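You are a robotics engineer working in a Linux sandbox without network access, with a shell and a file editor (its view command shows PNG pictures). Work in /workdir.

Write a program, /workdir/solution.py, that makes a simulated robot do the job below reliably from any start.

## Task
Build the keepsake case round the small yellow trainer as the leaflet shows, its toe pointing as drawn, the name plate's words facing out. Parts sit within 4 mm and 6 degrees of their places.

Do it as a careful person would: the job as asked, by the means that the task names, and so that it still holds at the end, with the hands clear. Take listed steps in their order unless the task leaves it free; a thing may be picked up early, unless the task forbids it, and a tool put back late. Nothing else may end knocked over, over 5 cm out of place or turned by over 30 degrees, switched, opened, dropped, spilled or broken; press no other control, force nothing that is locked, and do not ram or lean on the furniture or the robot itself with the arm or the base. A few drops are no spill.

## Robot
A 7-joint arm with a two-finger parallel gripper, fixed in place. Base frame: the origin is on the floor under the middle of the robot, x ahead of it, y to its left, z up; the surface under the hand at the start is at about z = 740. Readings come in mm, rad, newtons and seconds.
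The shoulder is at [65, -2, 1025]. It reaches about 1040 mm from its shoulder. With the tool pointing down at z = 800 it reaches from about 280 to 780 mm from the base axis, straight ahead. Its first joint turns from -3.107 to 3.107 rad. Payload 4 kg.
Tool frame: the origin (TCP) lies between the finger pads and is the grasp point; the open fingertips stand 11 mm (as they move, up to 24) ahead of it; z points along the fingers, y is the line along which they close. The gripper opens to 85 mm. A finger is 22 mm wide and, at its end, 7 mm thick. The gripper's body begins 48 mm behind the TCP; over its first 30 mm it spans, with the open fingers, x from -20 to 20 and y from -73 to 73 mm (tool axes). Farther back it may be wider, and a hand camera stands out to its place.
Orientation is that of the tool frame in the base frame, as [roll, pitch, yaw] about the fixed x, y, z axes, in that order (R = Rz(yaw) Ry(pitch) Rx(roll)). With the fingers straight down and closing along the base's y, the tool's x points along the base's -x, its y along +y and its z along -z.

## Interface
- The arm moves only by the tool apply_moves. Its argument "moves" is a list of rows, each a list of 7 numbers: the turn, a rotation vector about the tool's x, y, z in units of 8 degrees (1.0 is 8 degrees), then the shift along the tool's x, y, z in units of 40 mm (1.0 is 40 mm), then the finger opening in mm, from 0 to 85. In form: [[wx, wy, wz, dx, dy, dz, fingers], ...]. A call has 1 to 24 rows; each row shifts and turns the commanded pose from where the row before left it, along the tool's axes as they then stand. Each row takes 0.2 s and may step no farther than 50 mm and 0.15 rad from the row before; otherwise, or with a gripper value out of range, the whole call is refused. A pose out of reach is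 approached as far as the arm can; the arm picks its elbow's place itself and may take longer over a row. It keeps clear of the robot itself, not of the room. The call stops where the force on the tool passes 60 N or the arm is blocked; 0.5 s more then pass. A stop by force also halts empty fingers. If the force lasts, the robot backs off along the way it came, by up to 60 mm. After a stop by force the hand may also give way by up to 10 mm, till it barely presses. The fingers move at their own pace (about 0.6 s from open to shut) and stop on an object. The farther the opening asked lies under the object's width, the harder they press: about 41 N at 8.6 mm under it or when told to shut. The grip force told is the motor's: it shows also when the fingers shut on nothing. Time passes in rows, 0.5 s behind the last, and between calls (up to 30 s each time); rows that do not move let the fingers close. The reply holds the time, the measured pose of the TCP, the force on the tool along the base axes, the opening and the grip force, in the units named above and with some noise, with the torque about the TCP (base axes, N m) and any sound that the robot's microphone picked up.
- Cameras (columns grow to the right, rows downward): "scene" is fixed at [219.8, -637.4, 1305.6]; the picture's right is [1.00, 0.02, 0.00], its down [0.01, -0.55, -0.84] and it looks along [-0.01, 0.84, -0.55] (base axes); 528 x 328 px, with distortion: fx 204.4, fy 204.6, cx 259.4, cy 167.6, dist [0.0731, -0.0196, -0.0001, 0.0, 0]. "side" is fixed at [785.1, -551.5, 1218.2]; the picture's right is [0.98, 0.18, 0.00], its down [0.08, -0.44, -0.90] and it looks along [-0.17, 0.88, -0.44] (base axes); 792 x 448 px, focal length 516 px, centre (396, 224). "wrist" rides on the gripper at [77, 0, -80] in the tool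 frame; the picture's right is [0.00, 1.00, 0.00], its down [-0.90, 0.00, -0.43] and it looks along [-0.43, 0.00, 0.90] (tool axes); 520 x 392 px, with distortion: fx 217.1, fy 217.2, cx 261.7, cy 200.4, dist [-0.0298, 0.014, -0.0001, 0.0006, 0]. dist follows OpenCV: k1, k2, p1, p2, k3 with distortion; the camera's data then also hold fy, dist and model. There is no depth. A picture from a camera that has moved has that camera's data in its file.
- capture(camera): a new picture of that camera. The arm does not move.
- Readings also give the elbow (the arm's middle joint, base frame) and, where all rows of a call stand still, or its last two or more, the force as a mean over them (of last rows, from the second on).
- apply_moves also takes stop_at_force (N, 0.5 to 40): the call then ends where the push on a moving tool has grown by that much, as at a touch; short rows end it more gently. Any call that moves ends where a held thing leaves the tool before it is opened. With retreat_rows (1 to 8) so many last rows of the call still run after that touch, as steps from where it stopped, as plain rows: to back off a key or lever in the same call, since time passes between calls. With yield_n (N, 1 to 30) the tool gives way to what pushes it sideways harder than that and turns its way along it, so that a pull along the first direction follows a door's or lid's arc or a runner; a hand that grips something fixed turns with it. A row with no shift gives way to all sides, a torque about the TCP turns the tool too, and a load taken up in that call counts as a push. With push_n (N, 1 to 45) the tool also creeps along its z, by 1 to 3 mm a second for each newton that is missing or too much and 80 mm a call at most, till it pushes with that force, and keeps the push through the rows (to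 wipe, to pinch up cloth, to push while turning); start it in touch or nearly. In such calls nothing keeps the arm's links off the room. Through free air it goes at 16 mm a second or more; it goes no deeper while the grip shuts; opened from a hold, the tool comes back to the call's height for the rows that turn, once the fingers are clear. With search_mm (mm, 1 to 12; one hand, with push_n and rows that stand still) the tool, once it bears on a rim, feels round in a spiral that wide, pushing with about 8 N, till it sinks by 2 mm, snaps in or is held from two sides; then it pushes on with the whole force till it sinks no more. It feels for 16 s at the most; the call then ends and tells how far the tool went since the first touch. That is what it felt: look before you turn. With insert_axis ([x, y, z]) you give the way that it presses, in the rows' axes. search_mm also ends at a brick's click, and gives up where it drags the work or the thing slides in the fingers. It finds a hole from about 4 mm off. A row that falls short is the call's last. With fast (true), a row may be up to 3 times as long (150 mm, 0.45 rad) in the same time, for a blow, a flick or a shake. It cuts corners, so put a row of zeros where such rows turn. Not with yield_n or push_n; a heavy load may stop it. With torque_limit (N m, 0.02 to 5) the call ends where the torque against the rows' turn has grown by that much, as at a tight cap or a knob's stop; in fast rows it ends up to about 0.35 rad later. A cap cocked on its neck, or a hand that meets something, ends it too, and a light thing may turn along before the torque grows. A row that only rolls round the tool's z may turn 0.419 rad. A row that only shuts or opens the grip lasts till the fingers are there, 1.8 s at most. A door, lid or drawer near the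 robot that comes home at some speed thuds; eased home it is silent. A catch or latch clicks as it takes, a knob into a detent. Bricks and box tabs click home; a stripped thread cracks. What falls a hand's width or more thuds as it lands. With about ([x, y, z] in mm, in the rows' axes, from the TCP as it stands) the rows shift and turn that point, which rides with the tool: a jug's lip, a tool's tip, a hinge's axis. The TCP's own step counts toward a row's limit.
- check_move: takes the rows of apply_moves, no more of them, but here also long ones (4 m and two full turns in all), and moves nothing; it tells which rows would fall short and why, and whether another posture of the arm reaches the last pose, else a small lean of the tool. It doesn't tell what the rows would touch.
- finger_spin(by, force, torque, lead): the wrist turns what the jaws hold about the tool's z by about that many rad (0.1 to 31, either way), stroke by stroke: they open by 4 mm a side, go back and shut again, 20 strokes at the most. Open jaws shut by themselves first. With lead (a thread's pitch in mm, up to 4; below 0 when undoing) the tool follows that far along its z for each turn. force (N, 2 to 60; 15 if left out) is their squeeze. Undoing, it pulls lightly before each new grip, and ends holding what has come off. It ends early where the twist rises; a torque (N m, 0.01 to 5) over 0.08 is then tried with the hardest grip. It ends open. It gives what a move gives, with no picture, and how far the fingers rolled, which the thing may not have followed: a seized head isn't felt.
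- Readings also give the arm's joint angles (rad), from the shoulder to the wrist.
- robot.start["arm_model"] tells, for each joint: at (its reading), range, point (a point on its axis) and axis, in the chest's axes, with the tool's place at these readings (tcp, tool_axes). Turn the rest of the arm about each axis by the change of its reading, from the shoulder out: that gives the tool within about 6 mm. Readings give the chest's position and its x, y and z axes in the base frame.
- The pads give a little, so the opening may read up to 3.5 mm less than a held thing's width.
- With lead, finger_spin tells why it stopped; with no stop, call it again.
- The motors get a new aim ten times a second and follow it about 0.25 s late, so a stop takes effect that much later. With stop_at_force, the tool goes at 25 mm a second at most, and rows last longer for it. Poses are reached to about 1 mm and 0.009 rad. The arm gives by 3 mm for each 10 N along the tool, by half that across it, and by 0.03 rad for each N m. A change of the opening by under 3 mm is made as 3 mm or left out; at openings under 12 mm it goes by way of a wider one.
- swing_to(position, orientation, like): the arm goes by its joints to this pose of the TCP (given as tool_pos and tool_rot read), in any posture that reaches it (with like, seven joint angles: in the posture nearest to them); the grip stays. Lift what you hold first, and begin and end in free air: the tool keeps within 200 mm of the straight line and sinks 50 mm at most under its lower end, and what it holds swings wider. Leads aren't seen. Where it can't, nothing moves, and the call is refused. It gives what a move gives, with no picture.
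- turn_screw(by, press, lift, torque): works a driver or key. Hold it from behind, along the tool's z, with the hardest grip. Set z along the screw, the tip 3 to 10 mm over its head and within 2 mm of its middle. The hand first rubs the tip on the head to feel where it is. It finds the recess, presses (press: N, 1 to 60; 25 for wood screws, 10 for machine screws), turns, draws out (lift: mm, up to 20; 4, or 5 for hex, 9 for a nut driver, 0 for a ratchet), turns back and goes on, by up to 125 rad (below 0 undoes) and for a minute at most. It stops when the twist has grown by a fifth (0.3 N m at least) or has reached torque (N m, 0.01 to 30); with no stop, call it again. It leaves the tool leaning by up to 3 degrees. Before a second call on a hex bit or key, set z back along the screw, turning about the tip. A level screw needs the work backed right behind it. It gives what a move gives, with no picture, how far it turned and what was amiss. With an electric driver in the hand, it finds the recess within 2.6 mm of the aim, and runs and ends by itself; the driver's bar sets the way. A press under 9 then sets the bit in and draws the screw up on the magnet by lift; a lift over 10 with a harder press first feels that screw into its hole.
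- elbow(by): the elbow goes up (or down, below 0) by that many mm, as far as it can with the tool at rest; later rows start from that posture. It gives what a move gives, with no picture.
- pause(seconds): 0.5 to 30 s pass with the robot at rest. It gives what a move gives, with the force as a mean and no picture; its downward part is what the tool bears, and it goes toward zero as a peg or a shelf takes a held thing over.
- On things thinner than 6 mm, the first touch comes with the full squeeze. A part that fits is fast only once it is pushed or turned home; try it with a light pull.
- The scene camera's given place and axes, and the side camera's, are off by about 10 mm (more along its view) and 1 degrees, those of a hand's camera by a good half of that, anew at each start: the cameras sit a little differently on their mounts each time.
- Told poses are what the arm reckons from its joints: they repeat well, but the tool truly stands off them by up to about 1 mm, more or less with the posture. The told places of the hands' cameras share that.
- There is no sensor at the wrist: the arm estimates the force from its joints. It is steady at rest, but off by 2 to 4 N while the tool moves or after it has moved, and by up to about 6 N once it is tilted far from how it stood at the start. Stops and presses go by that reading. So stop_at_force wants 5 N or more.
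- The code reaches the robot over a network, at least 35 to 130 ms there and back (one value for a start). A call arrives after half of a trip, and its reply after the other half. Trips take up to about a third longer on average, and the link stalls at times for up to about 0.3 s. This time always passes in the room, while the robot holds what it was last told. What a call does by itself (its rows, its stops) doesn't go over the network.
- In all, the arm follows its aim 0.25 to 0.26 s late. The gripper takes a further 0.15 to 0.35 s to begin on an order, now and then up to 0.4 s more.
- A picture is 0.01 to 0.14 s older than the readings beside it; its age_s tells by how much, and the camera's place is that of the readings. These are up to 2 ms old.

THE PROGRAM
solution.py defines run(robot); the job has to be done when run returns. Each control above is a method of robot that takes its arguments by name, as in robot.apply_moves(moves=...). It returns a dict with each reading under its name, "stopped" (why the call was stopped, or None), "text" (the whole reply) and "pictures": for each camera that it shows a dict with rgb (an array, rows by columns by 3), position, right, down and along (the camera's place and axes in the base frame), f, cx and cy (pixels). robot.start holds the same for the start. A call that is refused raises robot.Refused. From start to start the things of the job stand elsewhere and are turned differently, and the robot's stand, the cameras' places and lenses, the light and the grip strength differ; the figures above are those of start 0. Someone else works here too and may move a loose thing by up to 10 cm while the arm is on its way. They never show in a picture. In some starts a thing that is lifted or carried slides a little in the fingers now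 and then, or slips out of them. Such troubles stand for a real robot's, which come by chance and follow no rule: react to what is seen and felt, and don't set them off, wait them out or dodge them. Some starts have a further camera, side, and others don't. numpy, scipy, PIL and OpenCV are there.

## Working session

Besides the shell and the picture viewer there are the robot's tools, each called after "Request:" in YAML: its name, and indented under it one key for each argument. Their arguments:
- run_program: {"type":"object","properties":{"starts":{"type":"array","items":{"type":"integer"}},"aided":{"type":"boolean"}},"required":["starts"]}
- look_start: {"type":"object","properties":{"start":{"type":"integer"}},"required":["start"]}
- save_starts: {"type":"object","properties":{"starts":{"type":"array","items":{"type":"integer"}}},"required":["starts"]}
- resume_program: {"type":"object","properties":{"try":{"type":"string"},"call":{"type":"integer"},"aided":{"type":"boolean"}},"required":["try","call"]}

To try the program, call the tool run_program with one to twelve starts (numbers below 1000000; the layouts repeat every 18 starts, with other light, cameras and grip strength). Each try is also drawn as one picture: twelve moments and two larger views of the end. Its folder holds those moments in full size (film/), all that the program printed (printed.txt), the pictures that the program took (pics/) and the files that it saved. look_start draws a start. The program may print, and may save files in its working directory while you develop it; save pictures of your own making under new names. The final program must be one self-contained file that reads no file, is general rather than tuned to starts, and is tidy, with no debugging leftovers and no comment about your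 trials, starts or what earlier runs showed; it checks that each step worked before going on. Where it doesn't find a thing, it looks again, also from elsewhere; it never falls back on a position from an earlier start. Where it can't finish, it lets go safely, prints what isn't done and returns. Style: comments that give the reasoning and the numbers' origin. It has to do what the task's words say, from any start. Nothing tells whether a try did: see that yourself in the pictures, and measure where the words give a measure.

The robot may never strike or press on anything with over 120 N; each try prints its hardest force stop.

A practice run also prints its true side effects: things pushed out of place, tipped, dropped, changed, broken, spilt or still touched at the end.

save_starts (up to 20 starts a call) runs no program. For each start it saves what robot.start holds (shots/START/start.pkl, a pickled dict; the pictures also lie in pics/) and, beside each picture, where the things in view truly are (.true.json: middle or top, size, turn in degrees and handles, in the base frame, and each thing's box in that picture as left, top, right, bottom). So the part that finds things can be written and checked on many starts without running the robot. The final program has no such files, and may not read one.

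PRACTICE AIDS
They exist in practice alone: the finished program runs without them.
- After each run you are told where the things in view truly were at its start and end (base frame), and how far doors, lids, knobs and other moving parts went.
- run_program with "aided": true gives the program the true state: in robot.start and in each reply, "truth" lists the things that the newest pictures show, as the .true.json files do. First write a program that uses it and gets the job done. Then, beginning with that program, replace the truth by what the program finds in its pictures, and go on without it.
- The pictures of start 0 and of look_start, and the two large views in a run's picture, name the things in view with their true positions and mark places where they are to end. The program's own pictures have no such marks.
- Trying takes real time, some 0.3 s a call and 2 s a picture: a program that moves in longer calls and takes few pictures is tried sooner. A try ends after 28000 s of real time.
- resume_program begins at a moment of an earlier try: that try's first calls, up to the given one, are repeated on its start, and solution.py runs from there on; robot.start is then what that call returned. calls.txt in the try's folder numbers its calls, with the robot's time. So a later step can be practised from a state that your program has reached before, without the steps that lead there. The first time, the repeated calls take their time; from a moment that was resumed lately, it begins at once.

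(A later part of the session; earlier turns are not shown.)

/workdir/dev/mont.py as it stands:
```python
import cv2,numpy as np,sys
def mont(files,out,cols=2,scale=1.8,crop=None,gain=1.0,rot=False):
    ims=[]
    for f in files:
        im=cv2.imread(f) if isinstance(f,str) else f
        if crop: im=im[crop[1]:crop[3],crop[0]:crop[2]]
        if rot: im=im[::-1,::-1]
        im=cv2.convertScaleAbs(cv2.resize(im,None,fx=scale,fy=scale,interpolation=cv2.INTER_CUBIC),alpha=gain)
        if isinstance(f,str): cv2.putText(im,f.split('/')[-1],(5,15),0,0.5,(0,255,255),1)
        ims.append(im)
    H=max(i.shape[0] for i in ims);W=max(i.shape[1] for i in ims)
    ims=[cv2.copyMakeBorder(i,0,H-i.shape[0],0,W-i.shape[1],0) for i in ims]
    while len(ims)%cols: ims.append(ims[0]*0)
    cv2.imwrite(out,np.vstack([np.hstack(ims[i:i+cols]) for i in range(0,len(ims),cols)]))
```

```bash
cd /workdir && cat src/d_search.py src/e_fit.py
```

```text
# --------------------------------------------------------------------------- finding by colour

# Each material's log(red/green) and log(green/blue), less those of the blue-grey table.
MATERIALS = dict(table=(0, 0), white=(0.09, 0.05), pine=(0.17, 0.24), oak=(0.37, 0.37),
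                 felt=(-0.06, -0.26), yellow=(0.30, 0.75))


def chroma(view):
    logs = np.log(cv2.GaussianBlur(view.rgb, (0, 0), 0.8).astype(np.float32) + 8)
    return logs[..., :2] - logs[..., 1:]


def table_chroma(views):
    """The light's cast: the table is the least red of the greyish things, and fills much."""
    values = np.concatenate([chroma(view)[:230:2, ::2].reshape(-1, 2) for view in views])
    values = values[np.abs(values[:, 1]) < 0.15]
    return np.median(values[values[:, 0] < np.percentile(values[:, 0], 45)], axis=0)


def materials(view, cast):
    """Each pixel's nearest material, as an index; the first ratio varies half as much."""
    values = np.minimum(chroma(view) - cast, (1.0, 0.75))[:, :, None]
    return (((values - np.array(list(MATERIALS.values()))) * (2, 1)) ** 2).sum(3).argmin(2)


def ring(x0, x1, y0, y1, z, grow=0.0, count=8):
    """Points along the sides of a level rectangle that is grown by `grow`."""
    x0, x1, y0, y1 = x0 - grow, x1 + grow, y0 - grow, y1 + grow
    along = (np.arange(count) + 0.5) / count
    return ([(x0 + (x1 - x0) * t, y, z) for t in along for y in (y0, y1)]
            + [(x, y0 + (y1 - y0) * t, z) for t in along for x in (x0, x1)])


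def search(marks, views, mount, cast, middle, radius, yaws, cell):
    """The upright pose within `radius` of `middle` at which most marks show their colour.

    Marks are groups of (materials, points of the thing). Returns the pose and the share of
    points that agree, each group counting the same and a point that isn't shown as 0.3.
    """
    extent = max(np.linalg.norm(np.array(points)[:, :2], axis=1).max() for _, points in marks)
    inner, border = int(radius / cell), int(extent / cell) + 1
    ticks = cell * np.arange(-inner - border, inner + border + 1.0)
    labels = [materials(view, cast) for view in views]

    def level(z):
        """For each material, the share of the views that show it at this height."""
        points = np.stack(np.broadcast_arrays(ticks[:, None], ticks, z), -1).reshape(-1, 3) + middle
        votes = np.zeros((len(MATERIALS), len(points)), np.float32)
        for view, label in zip(views, labels):
            shown = np.flatnonzero(view.shows(points, mount))
            column, row = np.round(view.pixels(points[shown], mount)).astype(int).T
            votes[label[row, column], shown] += 1
        return votes.reshape(-1, len(ticks), len(ticks))

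    levels = {z: level(z) for z in {point[2] for _, points in marks for point in points}}
    layers = []
    for names, points in marks:
        wanted = [list(MATERIALS).index(name) for name in names.split()]
        for z in {point[2] for point in points}:
            total = levels[z].sum(0)
            share = np.where(total > 0, levels[z][wanted].sum(0) / np.maximum(total, 1), 0.3)
            layers.append(((share / len(points) / len(marks)).astype(np.float32),
                           [point for point in points if point[2] == z]))
    size, best = 2 * inner + 1, (None, -1.0)
    for yaw in yaws:
        score = np.zeros((size, size), np.float32)
        for layer, points in layers:
            for i, j in np.round(carry(turn(z=yaw), points)[:, :2] / cell).astype(int) + border:
                score += layer[i:i + size, j:j + size]
        score = cv2.GaussianBlur(score, (0, 0), 1.0)
        i, j = np.unravel_index(score.argmax(), score.shape)
        if score[i, j] > best[1]:
            best = shift(*middle) @ shift(cell * (i - inner), cell * (j - inner)) @ turn(z=yaw), score[i, j]
    return best


# --------------------------------------------------------------------------- measuring by edges

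class Trace:
    """A model's edges as points in one view, and how sharp the picture is across each."""

    PITCH = 0.25  # pixels between the samples across an edge

    def __init__(self, view, mount, edges, solids, reach):
        lengths = np.linalg.norm(edges[:, 1] - edges[:, 0], axis=1)
        counts = np.clip(lengths / 3, 2, 16).astype(int)
        which = np.repeat(np.arange(len(edges)), counts)
        share = np.concatenate([(np.arange(count) + 1) / (count + 1) for count in counts])
        ways = (edges[:, 1] - edges[:, 0])[which]
        points = edges[which, 0] + share[:, None] * ways
        pixels = view.pixels(points, mount)
        along = view.pixels(points + ways / lengths[which, None], mount) - pixels
        scale = np.linalg.norm(along, axis=1)
        shown = view.shows(points, mount) & ~solids.hide(view.eye(mount), points) & (scale > 0.15)
        self.view, self.points, self.pixels = view, points[shown], pixels[shown]
        self.which = which[shown]
        along = along[shown] / scale[shown, None]
        self.across = np.column_stack([along[:, 1], -along[:, 0]])
        self.offsets = np.arange(-reach, reach + self.PITCH / 2, self.PITCH)
        self.strength = np.zeros((len(self.points), len(self.offsets)), np.float32)
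        if shown.any():
            # The change of colour over 1.5 pixels, three lines side by side against the grain.
            spots = np.arange(-reach - 0.75, reach + 0.75 + self.PITCH / 2, self.PITCH)
            lines = self.pixels[:, None] + spots[:, None] * self.across[:, None]
            colour = sum(sample(view.image, lines + side * along[:, None]) for side in (-1, 0, 1)) / 3
            self.strength = np.linalg.norm(colour[:, 6:] - colour[:, :-6], axis=2)

    def slopes(self, frame, mount):
        """Pixels across each edge for a unit of step() of the thing in `frame`, and of the mount."""
        moved = [self.view.pixels(carry(frame @ step(unit) @ inv(frame), self.points), mount)
                 for unit in 0.01 * np.eye(6)]
        moved += [self.view.pixels(self.points, mount @ step(unit)) for unit in 0.01 * np.eye(6)]
        return ((np.array(moved) - self.pixels) * self.across).sum(2).T / 0.01

    def nearest(self, least):
        """For each point, the offset of the best edge, nearer ones preferred, and if there is one."""
        g, rows = self.strength, np.arange(len(self.points))
        peak = (g[:, 1:-1] >= g[:, :-2]) & (g[:, 1:-1] > g[:, 2:]) & (g[:, 1:-1] > least)
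        nearness = 1 / (1 + (2 * self.offsets[1:-1] / self.offsets[-1]) ** 2)
        k = (peak * np.sqrt(g[:, 1:-1]) * nearness).argmax(1) + 1
        a, b, c = g[rows, k - 1], g[rows, k], g[rows, k + 1]
        return self.offsets[k] + self.PITCH * (a - c) / np.minimum(2 * (a - 2 * b + c), -1e-6), peak.any(1)


class Fit:
    """Moves a model until its edges lie on those in the views.

    It is free to move by step() in `frame`, about as far as the six `spread` values say (0: not
    at all). With `hunt`, every place within that many spreads is tried before it is refined.
    """

    LEAST = 9.0   # the weakest change of colour that counts as an edge; the grain makes about 4
    NOISE = 0.6   # pixels; more than an edge point's scatter, as neighbours share their errors

    def __init__(self, edges, solids, pose, others, views, mount, frame, spread,
                 hunt=0.0, reaches=(3, 2, 1.5, 1.5), mount_spread=(0,) * 6):
        self.model, self.others, self.views = (edges, solids), others, views
        self.start, self.start_mount, self.frame = pose, mount, frame
        self.spread = np.r_[spread, mount_spread].astype(float)
        self.change = np.zeros(12)
        if hunt:
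            self.hunt(hunt)
        for reach in reaches:
            self.refine(reach)
        traces = self.traces(1.5)
        found = [trace.nearest(self.LEAST) for trace in traces]
        self.hits = np.concatenate([there & (np.abs(offset) < 0.8) for offset, there in found])
        self.which = np.concatenate([trace.which for trace in traces])
        self.support = self.hits.sum() / max(len(self.hits), 12)
        # A model that is off along its length still finds its long edges, so the edges of each
        # direction have to be found as well.
        ways = np.abs(edges[:, 1] - edges[:, 0]).argmax(1)[self.which]
        self.weakest = min([self.support] + [self.hits[ways == way].mean()
                                             for way in range(3) if (ways == way).sum() >= 10])

    @property
    def pose(self):
        return self.frame @ step(self.change[:6]) @ inv(self.frame) @ self.start

    @property
    def mount(self):
        return self.start_mount @ step(self.change[6:])

    def traces(self, reach):
        edges, solids = self.model
        return [Trace(view, self.mount, carry(self.pose, edges), solids.at(self.pose) + self.others, reach)
                for view in self.views]

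    def slopes(self, traces):
        frame = self.frame @ step(self.change[:6])
        return np.concatenate([trace.slopes(frame, self.mount) for trace in traces])

    def hunt(self, spreads):
        """Try a grid, about a pixel fine, over the three freedoms that move the edges most."""
        slopes = self.slopes(self.traces(1))
        if len(slopes) < 6:
            return
        sweep = np.sqrt((slopes ** 2).mean(0)) * self.spread * spreads
        free = [k for k in np.argsort(-sweep)[:3] if sweep[k] > 0]
        grid = np.array(list(itertools.product(*[
            np.linspace(-1, 1, 2 * int(min(sweep[k], 15)) + 3) * self.spread[k] * spreads for k in free])))
        reach = int(min(np.abs(slopes[:, free]).dot(grid[-1]).max(), 60)) + 2
        strength = np.concatenate([trace.strength for trace in self.traces(reach)])
        strength = strength / (strength + 2 * self.LEAST)   # a faint edge counts nearly like a bold one
        score = -0.002 * len(slopes) * ((grid / self.spread[free]) ** 2).sum(1)
        for slope, profile in zip(slopes[:, free], strength):
            spots = np.round((grid @ slope + reach) / Trace.PITCH).astype(int)
            score += profile[np.clip(spots, 0, len(profile) - 1)]
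        self.change[free] = grid[score.argmax()]

    def refine(self, reach):
        """Least squares on the edges found within `reach` pixels, stray ones weighted down."""
        traces = self.traces(reach)
        offsets, there = map(np.concatenate, zip(*[trace.nearest(self.LEAST) for trace in traces]))
        free = self.spread > 0
        slopes, offsets = self.slopes(traces)[there][:, free], offsets[there]
        prior, change = self.spread[free] ** -2, np.zeros(free.sum())
        for _ in range(5):
            weight = self.NOISE ** -2 / (1 + ((offsets - slopes @ change) / (reach / 3)) ** 2)
            normal = slopes.T @ (slopes * weight[:, None]) + np.diag(prior)
            change = np.linalg.solve(normal, slopes.T @ (weight * offsets) - prior * self.change[free])
        self.change[free] += change
        self.doubt = np.zeros(12)
        self.doubt[free] = np.sqrt(np.diag(np.linalg.inv(normal)))
```

```bash
cd /workdir && cat src/f_things.py
```

```text
# --------------------------------------------------------------------------- the kit

def path(*points):
    """The edges from point to point."""
    return np.array(list(zip(points, points[1:])), float)


def outline(x0, x1, y0, y1, z):
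    return path((x0, y0, z), (x1, y0, z), (x1, y1, z), (x0, y1, z), (x0, y0, z))


def uprights(spots, z0, z1):
    return np.array([((x, y, z0), (x, y, z1)) for x, y in spots], float)


def box_edges(x0, x1, y0, y1, z0, z1):
    return np.concatenate([outline(x0, x1, y0, y1, z1), outline(x0, x1, y0, y1, z0),
                           uprights(itertools.product((x0, x1), (y0, y1)), z0, z1)])


class Shape:
    """What a thing looks like and what room it takes, in its own frame.

    `spread` is how far it usually stands from where it is expected (a step() about its foot),
    `enough` the share of its edges that shows it to be there, `marks` as for search().
    """

    def __init__(self, edges, solids, spread, enough=0.55, marks=None, glass=False):
        self.edges, self.solids = np.concatenate(edges), solids
        self.spread, self.enough, self.marks, self.glass = spread, enough, marks, glass
        self.foot = shift(z=solids.heights[0])


# All sizes were measured in wrist pictures of the kit. The case's frame has its origin in the
# middle of the felt on the base's top, the plate's slot towards -y. A part's is in its top.
TABLE, TRAY, FLOOR = 740.0, 749.0, 760.0   # heights of the table, both trays and the base's top
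FELT, RIM, LID_TOP = (-98, 98, -40, 40), (-129.7, 129.7, -87.8, 66.5), (-128, 128, -65, 65)
POST_HEIGHT, PEG = 102.0, 13.0
NOT_OAK = 'table white pine felt yellow'

BASE = Shape(
    [outline(*FELT, 1.3), outline(-30.5, 30.5, -78.1, -74.4, 0), outline(*RIM, 0)]
    + [outline(x - 4.8, x + 4.8, y - 4.8, y + 4.8, 0) for x in (-113, 113) for y in (-50, 50)],
    Boxes.of((*RIM, -20, 0)), (1.5, 1.5, 0.4, 0, 0, 0.5),
    marks=[('felt', ring(*FELT, 0, -6)), ('oak', ring(*FELT, 0, 6)),
           ('oak', ring(*RIM, 0, -6)), (NOT_OAK, ring(*RIM, -20, 8))])

# A post has grooves in its +x and +y faces, 3.8 mm wide with a mouth of 6.6 mm at the top.
GROOVES = np.concatenate([path((-3.3, 9, 0), (-3.3, 3, 0), (3.3, 3, 0), (3.3, 9, 0)),
                          path((9, -3.3, 0), (3, -3.3, 0), (3, 3.3, 0), (9, 3.3, 0)),
                          uprights([(-1.9, 9), (1.9, 9), (9, -1.9), (9, 1.9)], -POST_HEIGHT, -10)])
POST = Shape(
    [GROOVES, path((-3.3, 9, 0), (-9, 9, 0), (-9, -9, 0), (9, -9, 0), (9, -3.3, 0)),
     path((3.3, 9, 0), (9, 9, 0), (9, 3.3, 0)), box_edges(-9, 9, -9, 9, -POST_HEIGHT, 0)[4:]],
    Boxes.of((-9, 9, -9, 9, -POST_HEIGHT, 0), (-4.5, 4.5, -4.5, 4.5, -POST_HEIGHT - PEG, -POST_HEIGHT)),
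    (1.5, 1.5, 0.5, 0, 0, 1.5))

# The back wall is a 4 mm board between two such posts, its felt and grooves towards -y.
WALL_ENDS = shift(x=-113) @ turn(z=-90), shift(x=113) @ turn(z=180)
WALL_BOARD = (-104, 104, -2, 2, -POST_HEIGHT, -2)
WALL = Shape(
    [box_edges(*WALL_BOARD)[:8:2]] + [carry(end, POST.edges) for end in WALL_ENDS],
    Boxes.of(WALL_BOARD) + POST.solids.at(WALL_ENDS[0]) + POST.solids.at(WALL_ENDS[1]),
    (1.5, 1.5, 0.5, 0, 0, 0.5))


def slab(length, height, **more):
    """A 3 mm sheet on its edge; between the rails of its holder it leans by 2 degrees or so."""
    span = (-length / 2, length / 2, -1.5, 1.5, -height, 0)
    return Shape([box_edges(*span)], Boxes.of(span), (2, 1, 0.3, 1.5, 0, 0.5), **more)


SHORT_PANE, LONG_PANE = slab(90, 100, enough=0.45, glass=True), slab(216, 100, enough=0.45, glass=True)
PLATE = slab(60, 30)

# The lid may lie with one side on the board, tilted by some 4 degrees.
LID = Shape(
    [outline(*LID_TOP, -20), box_edges(-30, 30, -7, 7, -20, 0)],
    Boxes.of((*LID_TOP, -36, -20), (-30, 30, -7, 7, -20, 0)), (2, 2, 2, 2, 2, 1),
    marks=[('oak', ring(*LID_TOP, -20, -7)), ('oak', ring(*LID_TOP, -20, -35)),
           (NOT_OAK, ring(*LID_TOP, -20, 14))])

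# The trainer's origin is under the middle of its sole, its toe towards +x. Its edges are the seams
# between yellow and white: the toe cap, the sole's sides, the eyelet strips and the heel patch.
TRAINER = Shape(
    [path((41, 19, 33.5), (50, 11, 34), (56, 2, 34.5), (57.5, -4, 34.5), (56, -11, 34.5),
          (50, -18, 34), (41, -24, 33.5)),
     path((-54, 22, 20), (-30, 21, 19), (-10, 22, 16), (10, 25, 14), (28, 27, 13), (45, 23, 12)),
     path((-54, -22, 20), (-30, -19, 19), (-5, -21, 15.5), (15, -26, 14), (32, -29, 13), (46, -27.5, 12))]
    + [path((-22, 13 * side, 65), (-21, 20.5 * side, 64), (0, 19.5 * side, 53), (16, 18.5 * side, 44.5),
            (22, 16 * side, 41), (23, 8 * side, 41)) for side in (-1, 1)]
    + [path((-56.5, 22 * side, 22), (-56.5, 22 * side, 47)) for side in (-1, 1)],
    Boxes.of((-80, -22, -19, 19, 0, 62), (-22, 10, -18, 18, 0, 44), (10, 70, -20, 15, 0, 30)),
    (2, 2, 0.4, 0, 0, 1.5),
    marks=[('yellow', [(x, y, 36) for x in (-40, -20, 0, 20) for y in (-23, 23)] + [(34, y, 36) for y in (-14, 0, 14)]),
           ('white', [(68, y, 26) for y in (-12, 0, 12)] + [(76, 0, 26)]),
           ('white pine', [(x, 0, 52) for x in (-10, 0, 10)]),
           ('pine table oak felt', ring(-84, 84, -32, 32, 26, 14, 4))])

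# The rack holds the wall and the panes, the board the posts and the plate; the trainer stands on it.
RACK_TOP, BOARD_TOP = (-145, 145, -100, 100), (-135, 135, -150, 150)
RACK = Shape(
    [outline(*RACK_TOP, 0)],
    Boxes.of((*RACK_TOP, -9, 0), *[(x - 13, x + 13, 57, 83, 0, 16) for x in (-113, 113)],
             *[(x - half, x + half, y + 2 * side, y + 8 * side, 0, 18)
               for x, y, half in ((0, 0, 70), (-70, -70, 30), (70, -70, 30)) for side in (-1, 1)]),
    (2, 2, 0.3, 0, 0, 0.7),
    marks=[('pine white', ring(*RACK_TOP, 0, -7)), ('pine white', ring(*RACK_TOP, 0, -50)),
           ('table white oak', ring(*RACK_TOP, 0, 7))])
BOARD = Shape(
    [outline(*BOARD_TOP, 0)],
    Boxes.of((*BOARD_TOP, -9, 0), *[(x - 13, x + 13, -88, -62, 0, 16) for x in (-105, -45)],
             *[(-95, -55, -128 + 2 * side, -128 + 8 * side, 0, 9) for side in (-1, 1)]),
    (2, 2, 0.3, 0, 0, 0.7),
    marks=[('pine oak', ring(*BOARD_TOP, 0, -7)), ('pine', ring(*BOARD_TOP, 0, -25)),
           ('table white oak', ring(*BOARD_TOP, 0, 7))])

# The leaflet's origin is the middle of its foot; it leans back (+y) by 25 degrees.
LEAFLET = Shape(
    [carry(turn(x=-25), path((-210, 0, 292), (-210, 0, 0), (210, 0, 0), (210, 0, 292)))],
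    Boxes.of((-212, 212, -3, 6, 0, 295)).at(turn(x=-25)), (3, 3, 0, 0, 0, 1), enough=0.0,
    marks=[('white', [(x, 3, 6) for x in range(-200, 201, 25)]),
           ('table pine oak', [(x, -10, 6) for x in range(-200, 201, 25)]),
           ('white', [(x, 0.466 * z, z) for x in (-200, 200) for z in (30, 70)]),
           ('table pine oak', [(x, 0.466 * z, z) for x in (-224, 224) for z in (30, 70)])])


class Thing:
    """A thing and where it is: `local` is its pose on its `bearer`, which it moves with.

    A thing that stands by itself has no bearer; `level` is the height of its origin then.
    """

    def __init__(self, name, shape, level=None, marks=()):
        self.name, self.shape, self.level, self.marks = name, shape, level, list(marks)
        self.bearer = self.local = None

    @property
    def pose(self):
        return self.local if self.bearer is None else self.bearer.pose @ self.local

    def put(self, pose, bearer=None):
        self.bearer, self.local = bearer, pose if bearer is None else inv(bearer.pose) @ pose


class Part(Thing):
    """A thing that goes into the case.

    `holder` and `home` say where the kit keeps it. `places` are the poses in the case that are
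    equally right, `entry` is how deep it goes in, `width` what the fingers close on.
    """

    def __init__(self, name, shape, places, entry, width, grips, holder=None, home=None, level=None):
        super().__init__(name, shape, level)
        self.places, self.entry, self.width, self.grips = places, entry, width, grips
        self.holder, self.home = holder, home


class Grip:
    """The tool's pose on a part, for a point of the part that is to lie 11 mm behind the tips."""

    def __init__(self, point, heading, lean, width, cost, slope=0.0):
        self.width, self.cost = width, cost
        self.pose = (shift(*point) @ turn(y=slope) @ pointing_down(heading, lean)
                     @ shift(z=11 - fingertip(width)))
        self.opening = min(width + 22, 78)


def edge_grips(width, offsets):
    """From above, 25 mm down a top edge. Upright and central is best: the part can't swing then."""
    return [Grip((x, 0, -25), heading, lean, width, abs(lean) / 10 + abs(x) / 15)
            for x in offsets for heading in (0, 180) for lean in range(-40, 21, 10)]


POST_GRIPS = [Grip((0, 0, -22), heading, lean, 18, abs(lean) / 10)
              for heading in (0, 90, 180, 270) for lean in range(-40, 21, 10)]
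# The case leaves no room to take the trainer by its sides, so the heel's wall is pinched. That
# wall is 7 mm thick and slopes by 7 degrees; with the pads along it, the trainer hangs level.
TRAINER_GRIPS = [Grip((-76.5, 0, 55), heading, lean, 7, abs(lean) / 8, slope=7)
                 for heading in (90, 270) for lean in range(-30, 21, 10)]
# The slot is 25 mm from the long pane, too near for the fingers' links: the plate goes by its ends.
PLATE_GRIPS = [Grip((0, y, -5), heading, lean, 60, abs(lean) / 15 + abs(y) / 6)
               for y in (0, -4) for heading in (90, 270) for lean in range(-25, 26, 5)]
# The lid's handle is taken across or by its ends, whichever lets the tool lean out to reach it.
LID_GRIPS = [Grip((0, 0, -3 - 3 * (abs(lean) < 25)), heading, lean, width, abs(lean) / 15 + width / 60)
             for heading, width in ((0, 14), (90, 60), (180, 14), (270, 60)) for lean in range(-50, 21, 10)]


def kit():
    """The base, the trays and the leaflet; and the parts in the leaflet's order."""
    base, leaflet = Thing('base', BASE, FLOOR), Thing('leaflet', LEAFLET, TABLE)
    # What stands on a tray at the start tells which way round it is.
    rack = Thing('rack', RACK, TRAY, [('oak felt', [(x, 70, 70) for x in range(-113, 114, 28)])])
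    board = Thing('board', BOARD, TRAY, [('oak', [(x, -75, z) for x in (-105, -45) for z in (50, 90)])])

    def either_way(pose):
        return [pose, pose @ turn(z=180)]

    def pane(name, shape, place, home):
        return Part(name, shape, either_way(place), POST_HEIGHT, 3, edge_grips(3, (0, -15, 15)), rack, home)

    def post(name, place, x):
        return Part(name, POST, [place], PEG, 18, POST_GRIPS, board, shift(x, -75, 118))

    parts = [
        Part('back wall', WALL, [shift(0, 50, POST_HEIGHT)], PEG, 4, edge_grips(4, (0, -15, 15)),
             rack, shift(0, 70, 118)),
        post('left post', shift(-113, -50, POST_HEIGHT), -105),
        post('right post', shift(113, -50, POST_HEIGHT) @ turn(z=90), -45),
        Part('trainer', TRAINER, [shift(0.7, 0.7, 1)], 0, 7, TRAINER_GRIPS, level=TRAY),
        pane('left pane', SHORT_PANE, shift(-113, 0, 100) @ turn(z=90), shift(-70, -70, 100)),
        pane('right pane', SHORT_PANE, shift(113, 0, 100) @ turn(z=90), shift(70, -70, 100)),
        pane('long pane', LONG_PANE, shift(0, -50, 100), shift(0, 0, 100)),
        Part('name plate', PLATE, [shift(0, -76.25, 22)], 8, 60, PLATE_GRIPS, board, shift(-75, -128, 30)),
        Part('lid', LID, either_way(shift(z=128)), 10, 14, LID_GRIPS, level=TRAY + 36)]
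    return [base, rack, board, leaflet], parts
```

```bash
cd /workdir && cat src/g_bench.py
```

```text
# --------------------------------------------------------------------------- getting about

class Bench:
    """The arm among the things: what it sees of them, and the ways that keep clear of them."""

    TOP = Boxes.of((-1500, 1500, -1500, 1500, TABLE - 50, TABLE))

    def __init__(self, robot):
        self.robot, self.arm = robot, Arm(robot)
        self.mount = told_mount(robot.start['pictures']['wrist'], self.arm.pose)
        self.cast = None
        others, self.parts = kit()
        self.base, self.rack, self.board, self.leaflet = others
        self.things = others + self.parts

    @property
    def held(self):
        return next((part for part in self.parts if part.bearer is self.arm), None)

    def solids(self, but=(), opaque=False):
        """The boxes of all that is known and not in the hand."""
        return sum((thing.shape.solids.at(thing.pose) for thing in self.things
                    if thing.local is not None and thing.bearer is not self.arm and thing not in but
                    and not (opaque and thing.shape.glass)), Boxes())

    def load(self):
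        """The hand with what it holds, in the tool frame."""
        held = self.held
        return hand(self.arm.gap) + (held.shape.solids.at(held.local) if held else Boxes())

    @property
    def safe(self):
        """The height above which only the leaflet is in the way, wherever things are moved to."""
        return max([TRAY + 118] + [part.pose[2, 3] for part in self.parts if part.bearer is self.base]) + 25

    # ---- ways

    def column(self, pose, load, height):
        """Poses up from `pose` till `load` is above `height`; they bend in where the reach ends."""
        poses, rise = [pose], height - load.at(pose).heights[0]
        count = max(0, int(np.ceil(rise / 25)))
        inward = turn(z=self.arm.bearing(pose[:3, 3]))[:3, 0] * -3
        for _ in range(count):
            pose = shift(z=rise / count) @ pose
            while self.arm.spare_reach(pose) < min(8, self.arm.spare_reach(shift(*inward) @ pose)):
                pose = shift(*inward) @ pose
            poses.append(pose)
        return poses

    def swing_room(self, postures, load):
        """The least gap on a swing by the joints through these postures."""
        solids = self.solids() + self.TOP
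        return min(load.at(self.arm.forward(joints)[0]).gap(solids)
                   for one, two in zip(postures, postures[1:])
                   for joints in np.linspace(one, two, 3 + int(np.abs(two - one).max() / 0.06)))

    def travel(self, goal):
        """Straight up, over everything and straight down to `goal`, feeling for a touch there."""
        load = self.load()
        self.checked(self.arm.line(*self.column(self.arm.aim, load, self.safe + 10)[1:]))
        down = self.column(goal, load, self.safe + 10)[::-1]
        ends = [self.arm.aim, down[0]]
        postures = [np.array(self.arm.reading['joint angles']), self.arm.posture(down[0])]
        # A swing bulges and sags; if the plain one comes near anything, go higher and further in.
        routes = []
        for rise, inward in ((0, 0), (40, 40), (80, 100), (140, 180)):
            stops = [shift(*turn(z=self.arm.bearing(end[:3, 3]))[:2, 0] * -min(
                inward, np.linalg.norm(end[:2, 3]) - 400), rise) @ end for end in ends if rise]
            joints = [self.arm.posture(stop) for stop in stops] + postures[1:]
            routes.append((self.swing_room(postures[:1] + joints, load), stops + ends[1:], joints))
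            if routes[-1][0] >= min([22] + [load.at(end).gap(self.solids()) - 4 for end in ends]):
                break
        room, stops, joints = max(routes, key=lambda route: route[0])
        if room < 4:
            raise Trouble('there is no clear way for the hand')
        for stop, posture in zip(stops, joints):
            self.checked(self.arm.swing(stop, posture))
        self.checked(self.arm.line(*down[1:], stop_at_force=10))

    def checked(self, stopped):
        """For a move through what should be free air."""
        held = self.held
        if held and self.arm.gap < held.grip.width - 2.5:
            held.put(held.pose)
            raise Trouble(f'the {held.name} slipped out of the fingers')
        if stopped:
            raise Trouble(f'the arm was stopped on its way ({stopped})')

    # ---- pictures

    def shoot(self):
        """A picture at rest, as it may be 0.14 s older than the arm's reading."""
        self.arm.rest_a_moment()
        return View(self.robot.capture(camera='wrist')['pictures']['wrist'], self.arm.pose, self.arm.gap)

    def past_the_load(self, view):
        held = self.held
        return view.behind(held.shape.solids.at(held.pose)) if held and not held.shape.glass else view

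    def look_at(self, point, headings, lean=0.0, higher=0.0):
        """A view of a point from over everything, from the nearest pose to those asked for."""
        load, solids, options = self.load(), self.solids(), []
        for heading, aside, out, more in itertools.product(
                headings, (0, -25, 25, -50, 50), (0, 15, 30, 45, 60), (0, 40, 80)):
            pose = pointing_down(heading + aside, lean - out)
            # The fingers fill the picture's lower part; the rest is centred 10 degrees off the tool's z.
            sight = pose[:3, :3] @ (-0.17, 0, 0.985)
            pose[:3, 3] = point - pose[:3, :3] @ self.mount[:3, 3]
            back = (self.safe + 10 + higher + more - load.at(pose).heights[0]) / -sight[2]
            pose[:3, 3] -= back * sight
            roll = abs(self.arm.roll(pose))
            if self.arm.spare_reach(pose) > 10 and roll < 140 and 0 < back < 700:
                options.append((abs(aside) / 25 + out / 15 + more / 40 + roll / 200, pose))
        for _, pose in sorted(options, key=lambda option: option[0]):
            if load.at(pose).gap(solids) > 25:
                self.travel(pose)
                return self.past_the_load(self.shoot())
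        raise Trouble('there is no place to look from')

    def look_round(self, point, higher=0.0):
        """Two views of a point, from sides at right angles."""
        return [self.look_at(point, [self.arm.bearing(point) + side], higher=higher) for side in (-45, 45)]

    # ---- finding things

    def fit(self, thing, views, pose=None, hunt=3.0, **options):
        pose, shape = thing.pose if pose is None else pose, thing.shape
        options.setdefault('spread', shape.spread)
        fit = Fit(shape.edges, shape.solids, pose, self.solids([thing], opaque=True), views, self.mount,
                  pose @ shape.foot, hunt=hunt, **options)
        fit.good = fit.support >= shape.enough and fit.weakest >= 0.6 * shape.enough
        return fit

    def spot(self, thing, views, middle, radius, marks=()):
        """A loose thing's rough pose by its colours, and how well they agree."""
        marks, middle = thing.shape.marks + list(marks), np.r_[middle[:2], thing.level]
        pose, _ = search(marks, views, self.mount, self.cast, middle, radius, range(0, 360, 5), 5)
        return search(marks, views, self.mount, self.cast, pose[:3, 3], 16, yaw_of(pose) + np.arange(-6, 7), 2)

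    def settle(self, thing, views, pose):
        """The best fit near a rough pose; the trainer and the base look much alike either way round."""
        poses = [pose] + {TRAINER: [pose @ turn(z=180)],
                          BASE: [pose @ turn(z=180)]}.get(thing.shape, [])
        fits = [self.fit(thing, views, self.fit(thing, views, pose, hunt=5).pose) for pose in poses]
        return max(fits, key=lambda fit: fit.support)

    def survey(self):
        """Find everything: first from high up, then, with the camera's mount known, exactly."""
        loose = [thing for thing in self.things if thing.level]
        views = []
        # A view takes in some 100 degrees; the later rounds look further out and from elsewhere.
        for bearings, radius in (((70, 45, 20, -5), 400), ((95, -30, -55), 400), ((-15, 10, 35, 60), 500)):
            for bearing in bearings:
                self.travel(turn(z=bearing) @ shift(radius, 0, 1130) @ pointing_down(0, -35))
                views.append(self.shoot())
            self.cast = table_chroma(views)
            middle = np.mean([view.tool[:2, 3] for view in views], axis=0) * 1.6
            found = {thing: self.spot(thing, views, middle, 560, thing.marks) for thing in loose}
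            missing = [thing.name for thing in loose if found[thing][1] < 0.6]
            note('survey', {t.name: (six_of(p)[[0, 1, 5]].round(), round(float(s), 2)) for t, (p, s) in found.items()})
            if not missing:
                break
        else:
            raise Trouble(f'not found: {", ".join(missing)}')
        for thing in loose:
            thing.put(found[thing][0])
        for part in self.parts:
            if part.holder:
                part.put(part.holder.pose @ part.home, part.holder)
        views += self.calibrate(views)
        for thing in loose[1:]:
            fit = self.settle(thing, views, self.spot(thing, views, thing.pose[:3, 3], 40, thing.marks)[0])
            note('settled', thing, fit)
            thing.put(fit.pose)

    def calibrate(self, far_views):
        """Measure the base and the camera's mount together, from four sides; returns those views.

        Turned about the base, an error of the mount moves round with the hand, and so shows.
        """
        point = self.base.pose[:3, 3]
        views = [self.look_at(point, [self.arm.bearing(point) + side]) for side in (-130, -45, 45, 130)]
        free = dict(spread=(10, 10, 0, 0, 0, 3), mount_spread=(6, 6, 6, 0.7, 0.7, 0.7))
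        others = self.solids([self.base], opaque=True)
        # The felt comes first, as its bold outline can be caught from far off.
        felt = Fit(BASE.edges[:4], BASE.solids, self.base.pose, others, views + far_views, self.mount,
                   self.base.pose, reaches=(24, 16, 10, 6, 3), **free)
        fit = max((Fit(BASE.edges, BASE.solids, pose, others, views + far_views, felt.mount, pose, **free)
                   for pose in (felt.pose, felt.pose @ turn(z=180))), key=lambda fit: fit.support)
        note('calibrated', self.base, fit, six_of(inv(self.mount) @ fit.mount))
        if fit.support < 0.8:
            raise Trouble('the views of the base do not agree')
        self.mount = fit.mount
        self.base.put(fit.pose)
        return views

    def find_again(self, thing):
        """Look for a loose thing that isn't where it was; it may have been moved by 100 mm."""
        point = thing.pose[:3, 3]
        views = []
        for higher, radius in ((80, 140), (180, 300)):
            views += self.look_round(point, higher)
            pose, _ = self.spot(thing, views, point, radius)
            if thing.shape in (RACK, BOARD) and abs(wrap(yaw_of(pose) - yaw_of(thing.pose))) > 90:
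                pose = pose @ turn(z=180)
            fit = self.settle(thing, views, pose)
            note('found again', thing, fit)
            if fit.good:
                return thing.put(fit.pose)
        raise Trouble(f'the {thing.name} is not to be found')
```

```bash
cd /workdir && cat src/h_job.py dev/tail.py dev/mk.sh dev/off.py
```

```text
# --------------------------------------------------------------------------- the job

class Job(Bench):
    """Takes each part from where it stands to its place in the case."""

    LIFT = 28.0   # out of a holder, whose rails are 18 mm high, with room to spare
    HOVER = 12.0  # over the point where a part begins to go in

    # ---- choosing a grip

    def strain(self, pose, rise):
        """A cost for working at `pose` and up to `rise` above it, by the arm's limits alone."""
        spare = min(self.arm.spare_reach(pose), self.arm.spare_reach(shift(z=rise) @ pose))
        roll = abs(self.arm.roll(pose))
        if spare < 0 or roll > 168 or roll > 155 and spare < 40:
            return np.inf
        return max(0, 30 - spare) / 8 + max(0, roll - 125) / 12 + roll / 300

    def options(self, part, case):
        """The grips and places that the arm can reach with the case at `case`, the best first."""
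        options = []
        for grip in [part.grip] if part is self.held else part.grips:
            cost = grip.cost + (0 if part is self.held else self.strain(part.pose @ grip.pose, self.LIFT))
            options += [(cost + self.strain(case @ place @ grip.pose, part.entry + self.HOVER), grip, place)
                        for place in part.places if cost < np.inf]
        return sorted((option for option in options if option[0] < np.inf), key=lambda option: option[0])

    def plan(self, part):
        """Choose a grip and a place, minding the room round the hand at both ends."""
        solids, best = self.solids([part]) + self.TOP, (np.inf, None, None)
        for cost, grip, place in self.options(part, self.base.pose):
            if cost >= best[0]:
                break
            shape = hand(grip.opening) + fingers(grip.width)
            ends = [self.base.pose @ place] + ([] if part is self.held else [part.pose])
            room = min(shape.at(pose).gap(solids, 15) for end in ends
                       for pose in self.column(end @ grip.pose, shape, self.safe))
            if room > 1.5:
                best = min(best, (cost + 12 / room, grip, place), key=lambda option: option[0])
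        if best[1] is None:
            raise Trouble(f'no grip on the {part.name} is both within reach and clear')
        part.grip, part.place = best[1:]
        note('plan', part, round(best[0], 1), six_of(part.grip.pose))

    def handy_case(self):
        """Where the base has to be for all its places to be within reach: as near as may be."""
        case = self.base.pose
        outward = turn(z=self.arm.bearing(case[:3, 3]))[:3, :3]
        solids = self.solids([self.base] + [part for part in self.parts if part.bearer is self.base])
        moves = sorted(itertools.product(range(-100, 41, 5), range(-40, 41, 10), range(-40, 41, 4)),
                       key=lambda move: max(np.hypot(*move[:2]) / 50, abs(move[2]) / 30)
                       + 0.01 * np.abs(move).sum() / 10)
        parts = [part for part in self.parts if part.bearer is not self.base and part is not self.held]
        for ahead, left, yaw in moves:
            way = [shift(*outward @ (ahead * share, left * share, 0)) @ case @ turn(z=yaw * share)
                   for share in (1, 0.5)]
            hard = next((part for part in parts
                         if not any(cost < 8 for cost, _, _ in self.options(part, way[0])[:1])), None)
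            if hard:
                parts.sort(key=lambda part: part is not hard)
            elif not (ahead or left or yaw) or min(BASE.solids.at(pose).gap(solids) for pose in way) > 6:
                return way[0]
        return case

    # ---- taking

    def locate(self, part):
        """Measure a part from its side; returns the views."""
        for _ in range(3):
            yaw = yaw_of(part.pose)
            middle = part.pose[:3, 3] - (0, 0, 30 * (part.shape is not TRAINER))
            sides = [yaw - 90, yaw + 90] if part.holder else [yaw + side for side in (0, 90, 180, 270)]
            views = [self.look_at(middle, sides)]
            fit = self.fit(part, views)
            note('located', part, fit)
            if fit.good:
                part.put(fit.pose, part.bearer)
                return views
            self.find_again(part.holder or part)
        raise Trouble(f'the {part.name} is not where the kit keeps it')

    def upright(self, part):
        """A part's pose once the pads have squared it: a leaning sheet stands up on its foot."""
        if part.shape is LID:
            return part.pose
        foot = part.pose @ part.shape.foot
        return shift(*foot[:3, 3]) @ turn(z=yaw_of(foot)) @ inv(part.shape.foot)

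    def pick(self, part):
        arm = self.arm
        views = self.locate(part)
        self.plan(part)
        grip = part.grip
        arm.fingers(grip.opening)
        above = shift(z=15 + part.shape.solids.at(part.pose).heights[1]
                      - fingers(grip.opening).at(part.pose @ grip.pose).heights[0])
        self.travel(self.column(self.upright(part) @ grip.pose, hand(grip.opening),
                                15 + 11 * (part.shape is TRAINER) + part.shape.solids.at(part.pose).heights[1])[-1])
        view = self.shoot()
        fit = self.fit(part, views + [view], hunt=0)
        near = self.fit(part, [view], fit.pose, hunt=0)
        note('before the grip', part, fit, near)
        if not fit.good or near.support < 0.7 * part.shape.enough:
            raise Trouble(f'the {part.name} is no longer where it was seen')
        part.put(fit.pose, part.bearer)
        goal = self.upright(part) @ grip.pose
        self.checked(arm.line(*self.column(goal, hand(grip.opening), self.load().at(arm.aim).heights[0])[::-1],
                              speed=40, stop_at_force=8))
        arm.fingers(max(0, grip.width - 15))
        arm.rest_a_moment()
        if not -3.5 < arm.gap - grip.width < 2:
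            arm.fingers(grip.opening)
            raise Trouble(f'the fingers shut to {arm.gap} mm on the {part.name}')
        # The pads centre the part and square it; only in their plane does it stay as it stood.
        off = six_of(inv(arm.pose) @ self.upright(part) @ grip.pose) * (1, 0, 1, 0, 1, 0)
        part.put(arm.pose @ step(off) @ inv(grip.pose), arm)
        note('gripped', part, off, self.in_hand(part, self.shoot()))
        self.checked(arm.line(shift(z=self.LIFT) @ arm.aim, speed=30))

    # ---- placing

    def in_hand(self, part, view):
        """Fit a held part: it can slide and turn in the plane of the pads."""
        frame = view.tool @ shift(z=fingertip(part.grip.width) - 11)
        return Fit(part.shape.edges, part.shape.solids, view.tool @ part.local, Boxes(), [view], self.mount,
                   frame, (2, 0.3, 2, 0.3, 2, 0.3), hunt=3)

    def goal(self, part, rise=0.0):
        """The tool's pose that holds a part `rise` over its place."""
        return shift(z=rise) @ self.base.pose @ part.place @ inv(part.local)

    def height(self, part):
        """How far a part is above its place."""
        return part.pose[2, 3] - (self.base.pose @ part.place)[2, 3]

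    def measure_case(self, views):
        fit = self.fit(self.base, views)
        note('case', self.base, fit)
        if fit.good:
            self.base.put(shift(*fit.pose[:2, 3], FLOOR) @ turn(z=yaw_of(fit.pose)))
        return fit.good

    def hover(self, part):
        """Bring a part over its place, and see there that the case and the part are as believed."""
        for _ in range(3):
            self.travel(self.goal(part, part.entry + self.HOVER))
            view = self.shoot()
            self.checked(None)
            note('in hand', part, self.in_hand(part, view))
            if self.measure_case([self.past_the_load(view)]) or part.shape is LID:
                return
            self.find_again(self.base)
            self.plan(part)
        raise Trouble('the case is not seen from over its place')

    def insert(self, part):
        """Lower a part till it is home; where it lands on a rim, try again a little to the side."""
        arm = self.arm
        nudges = [(0, 0)] + [turn(z=angle)[:2, 0] * radius for radius, count in ((1.3, 6), (2.6, 10))
                             for angle in np.arange(count) * 360 / count]
        for nudge in nudges:
            aside = shift(*nudge)
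            self.checked(arm.line(aside @ self.goal(part, part.entry + 5), speed=15))
            arm.rest_a_moment()
            # The joints stop a little short of their aim, and stay so on the way down.
            aside = shift(*(arm.aim - arm.pose)[:2, 3] * 0.7) @ aside
            arm.line(aside @ self.goal(part, max(part.entry - 7, -2)), speed=8, stop_at_force=9)
            note('entry', part, nudge, self.height(part), arm.force)
            if self.height(part) < max(part.entry - 3, 2):
                if self.height(part) > 0.5:
                    arm.line(aside @ self.goal(part, -2), speed=20 if part.entry > 20 else 8, stop_at_force=10)
                note('home', part, self.height(part), arm.force)
                if self.height(part) < 2:
                    return
            self.checked(None)
        self.checked(arm.line(self.goal(part, part.entry + self.HOVER), speed=20))
        raise Trouble(f'the {part.name} does not go in')

    def draw_case_near(self, wall):
        """Slide the base by its wall, still in the hand, where some of its places are out of reach."""
        case = self.handy_case()
        note('handy', six_of(inv(self.base.pose) @ case))
        if not np.allclose(case, self.base.pose):
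            self.arm.line(case @ inv(self.base.pose) @ self.arm.aim, speed=15, stop_at_force=20)
            self.base.put(shift(*(wall.pose @ inv(wall.place))[:2, 3], FLOOR) @ turn(z=yaw_of(wall.pose)))

    def release(self, part):
        arm = self.arm
        part.put(self.base.pose @ part.place, self.base)
        arm.fingers(part.grip.width + 12)
        clear = part.shape.solids.at(part.pose).heights[1] + 25
        self.checked(arm.line(*self.column(arm.aim, self.load(), clear)[1:], speed=50))

    def verify(self, part):
        """Look that a part sits in its place."""
        yaw = yaw_of(self.base.pose)
        views = [self.look_at(self.base.pose[:3, 3], [yaw - 90, yaw + 90])]
        if not self.measure_case(views):
            self.find_again(self.base)
        fit = self.fit(part, views)
        note('placed', part, fit, six_of(inv(part.pose) @ fit.pose))

    def build(self):
        self.survey()
        for part in self.parts:
            for attempt in range(4):
                try:
                    if part is not self.held:
                        self.pick(part)
                    self.hover(part)
                    self.insert(part)
                    if part.shape is WALL:
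                        self.draw_case_near(part)
                    self.release(part)
                    self.verify(part)
                    break
                except Trouble as trouble:
                    print(f'{part.name}: {trouble}')
                    if attempt == 3:
                        raise


def run(robot):
    job = Job(robot)
    try:
        job.build()
        print('The case is built.')
    except Trouble as trouble:
        print(f'Not finished: {trouble}.')

# ---- development tail (never in the final program)
import pickle as _pk, time as _time
np.set_printoptions(precision=2, suppress=True, linewidth=220)
_D = dict(job=None, views=[], truth={}, seen={})
_NAMES = {'base':'oak case base','rack':'pane rack','board':'case lid board','leaflet':'leaflet','back wall':'case back wall','left post':'grooved post','right post':'grooved post','trainer':'small yellow trainer','left pane':'short pane','right pane':'short pane','long pane':'long pane','name plate':'name plate','lid':'oak case lid'}
_CENTRE = {'base':(0,-10.6,-9.5),'rack':(0,0,4.5),'board':(0,0,3.5),'leaflet':(0,96,132),'back wall':(0,0,-57.5),'left post':(0,0,-57.5),'right post':(0,0,-57.5),'trainer':(-.75,-.85,36.5),'left pane':(0,0,-50),'right pane':(0,0,-50),'long pane':(0,0,-50),'name plate':(0,0,-15),'lid':(0,0,-18)}
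def _err(thing, pose):
    L=[t for t in _D.get('last_truth') or [] if t['name']==_NAMES[thing.name]]
    if not L: return ''
    c=carry(pose,_CENTRE[thing.name]); t=min(L,key=lambda t:np.linalg.norm(c-t['centre']))
    e=(t['centre']-c)@pose[:3,:3]; per=90 if 'post' in thing.name or thing.name in('rack','board') else 180
    return ' TRUE-EST[%.1f %.1f %.1f yaw %.1f tilt %s]'%(*e,(t['yaw']-yaw_of(pose)+per/2)%per-per/2,t['tilt'])
def note(tag,*a):
    job=_D['job']; out=[]; thing=None
    for x in a:
        if isinstance(x,Thing): thing=x; out.append(x.name)
        elif isinstance(x,Fit): out.append('{sup %.2f/%.2f n%d d %s ±%s%s}'%(x.support,x.weakest,len(x.hits),np.round(x.change[:6],1),np.round(x.doubt[:6],1),_err(thing,x.pose) if thing and tag!='gripped' or thing and x is a[-1] else ''))
        elif isinstance(x,float): out.append('%.1f'%x)
        else: out.append(str(x))
    if thing is not None and tag in('in hand','gripped'): out.append('believed'+_err(thing,thing.pose))
    print('%6.1f v%d %s:'%(job.arm.reading.get('clock',0),len(_D['views'])-1,tag),*out)
class _Spy:
    def __init__(s,r): s._r=r; s.start=r.start; s.Refused=r.Refused
    def __getattr__(s,n):
        f=getattr(s._r,n)
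        def call(**k):
            r=f(**k)
            if r.get('stopped') or r.get('sound'): print('   [%s] %.1f stopped=%s sound=%s F=%s gap=%s'%(n,r.get('clock',0),r.get('stopped'),r.get('sound'),r.get('wrist_force'),r.get('finger_gap')))
            if n=='capture':
                _D['last_truth']=r.get('truth'); _D['pic']=r['pictures']
                job=_D['job']; held=job.held
                _D['views'].append(dict(pic=r['pictures'],tool=job.arm.pose,gap=job.arm.gap,truth=r.get('truth'),mount=job.mount,held=held and (held.name,held.local),things={t.name:t.pose for t in job.things if t.local is not None},clock=job.arm.reading.get('clock')))
                for t in r.get('truth') or []:
                    L=_D['seen'].setdefault(t['name'],[])
                    if not any(np.linalg.norm(np.subtract(t['centre'],u['centre']))<3 for u in L):
                        if len(L)>=(2 if t['name'] in('grooved post','short pane') else 1) and not(held and _NAMES[held.name]==t['name']): print('   TRUTH NEW',t['name'],t['centre'],t['yaw'],t['tilt'],'was',L[-1]['centre'],L[-1]['yaw'])
                        L.append(t)
            return r
        return call
_init=Bench.__init__
def _init2(self,robot): _D['job']=self; _init(self,robot)
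Bench.__init__=_init2
_run=run
def run(robot):
    t=_time.process_time()
    try: _run(_Spy(robot))
    finally:
        print('cpu %.0f'%(_time.process_time()-t)); _pk.dump(_D['views'],open('views.pkl','wb'))
#!/bin/bash
cd /workdir; cat src/[a-z]_*.py dev/tail.py > solution.py; python3 -m py_compile solution.py && wc -l solution.py
import sys,pickle,glob,os,numpy as np,cv2,time
sys.path.insert(0,'/workdir'); sys.path.insert(0,'/workdir/dev')
np.set_printoptions(precision=2,suppress=True,linewidth=200)
exec(''.join(open(f).read() for f in sorted(glob.glob('/workdir/src/[a-z]_*.py'))))
from mont import mont
def pose_of(r):
    p=shift(*r['tool_pos']); p[:3,:3]=Rotation.from_euler('xyz',r['tool_rot']).as_matrix(); return p
def load(run):
    log=pickle.load(open(f'/workdir/runs/{run}/log.pkl','rb')); V={}; truth={}
    for k,r in log.items():
        if 'wrist' not in r['pictures']: continue
        V[k]=View(r['pictures']['wrist'],pose_of(r['last']),r['last']['finger_gap']); V[k].truth=r.get('truth')
    return V
import json
def truth(s):
    T={}
    for f in glob.glob(f'/workdir/shots/{s}/**/*.true.json',recursive=True):
        d=json.load(open(f)); d=d if isinstance(d,list) else d.get('things',d)
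        for t in d:
            L=T.setdefault(t['name'],[])
            if not any(u['centre']==t['centre'] for u in L): L.append(t)
    out={}
    P=lambda t,z: shift(t['centre'][0],t['centre'][1],z)@turn(z=t['yaw'])
    out['base']=P(T['oak case base'][0],760)@shift(y=10.6)
    out['wall']=P(T['case back wall'][0],867); out['rack']=out['wall']@shift(0,-70,-118)
    out['plate']=P(T['name plate'][0],779); out['board']=out['plate']@shift(75,128,-30)
    out['shoe']=P(T['small yellow trainer'][0],749); out['lid']=P(T['oak case lid'][0],T['oak case lid'][0]['centre'][2]+18)
    out['posts']=[P(t,867) for t in T['grooved post']]; out['shorts']=[P(t,849) for t in T['short pane']]; out['long']=P(T['long pane'][0],849)
    if 'leaflet' in T: out['leaflet']=P(T['leaflet'][0],740)
    return out
def draw(fit,scale=3,pad=25,only=None):
    ims=[]
    for i,tr in enumerate(fit.traces(1.5)):
        if only is not None and i not in only or len(tr.points)<3: continue
        off,there=tr.nearest(fit.LEAST); lo=np.maximum(tr.pixels.min(0)-pad,0).astype(int); hi=(tr.pixels.max(0)+pad).astype(int)
        im=cv2.convertScaleAbs(cv2.resize(tr.view.rgb[lo[1]:hi[1],lo[0]:hi[0],::-1],None,fx=scale,fy=scale,interpolation=cv2.INTER_CUBIC),alpha=1.25)
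        for p,o,t in zip(tr.pixels,off,there):
            q=((p-lo+.5)*scale-.5).round().astype(int); cv2.circle(im,tuple(int(x) for x in q),1,(0,255,0) if t and abs(o)<.8 else (0,0,255),-1)
        ims.append(im)
    return ims
def calib(V,T,keys=('cal','survey'),M=None,oth=Boxes()):
    vs=[v for k,v in V.items() if k.startswith(keys)]; M=M0 if M is None else M
    f=Fit(BASE.edges[:4],BASE.solids,T,oth,vs,M,T,(10,10,0,0,0,3),reaches=(24,16,10,6,3),mount_spread=(6,6,6,.7,.7,.7))
    f=Fit(BASE.edges,BASE.solids,f.pose,oth,vs,f.mount,f.pose,(10,10,0,0,0,3),mount_spread=(6,6,6,.7,.7,.7))
    return f,vs
_s=pickle.load(open('/workdir/shots/1/start.pkl','rb')); M0=told_mount(_s['pictures']['wrist'],pose_of(_s))
```

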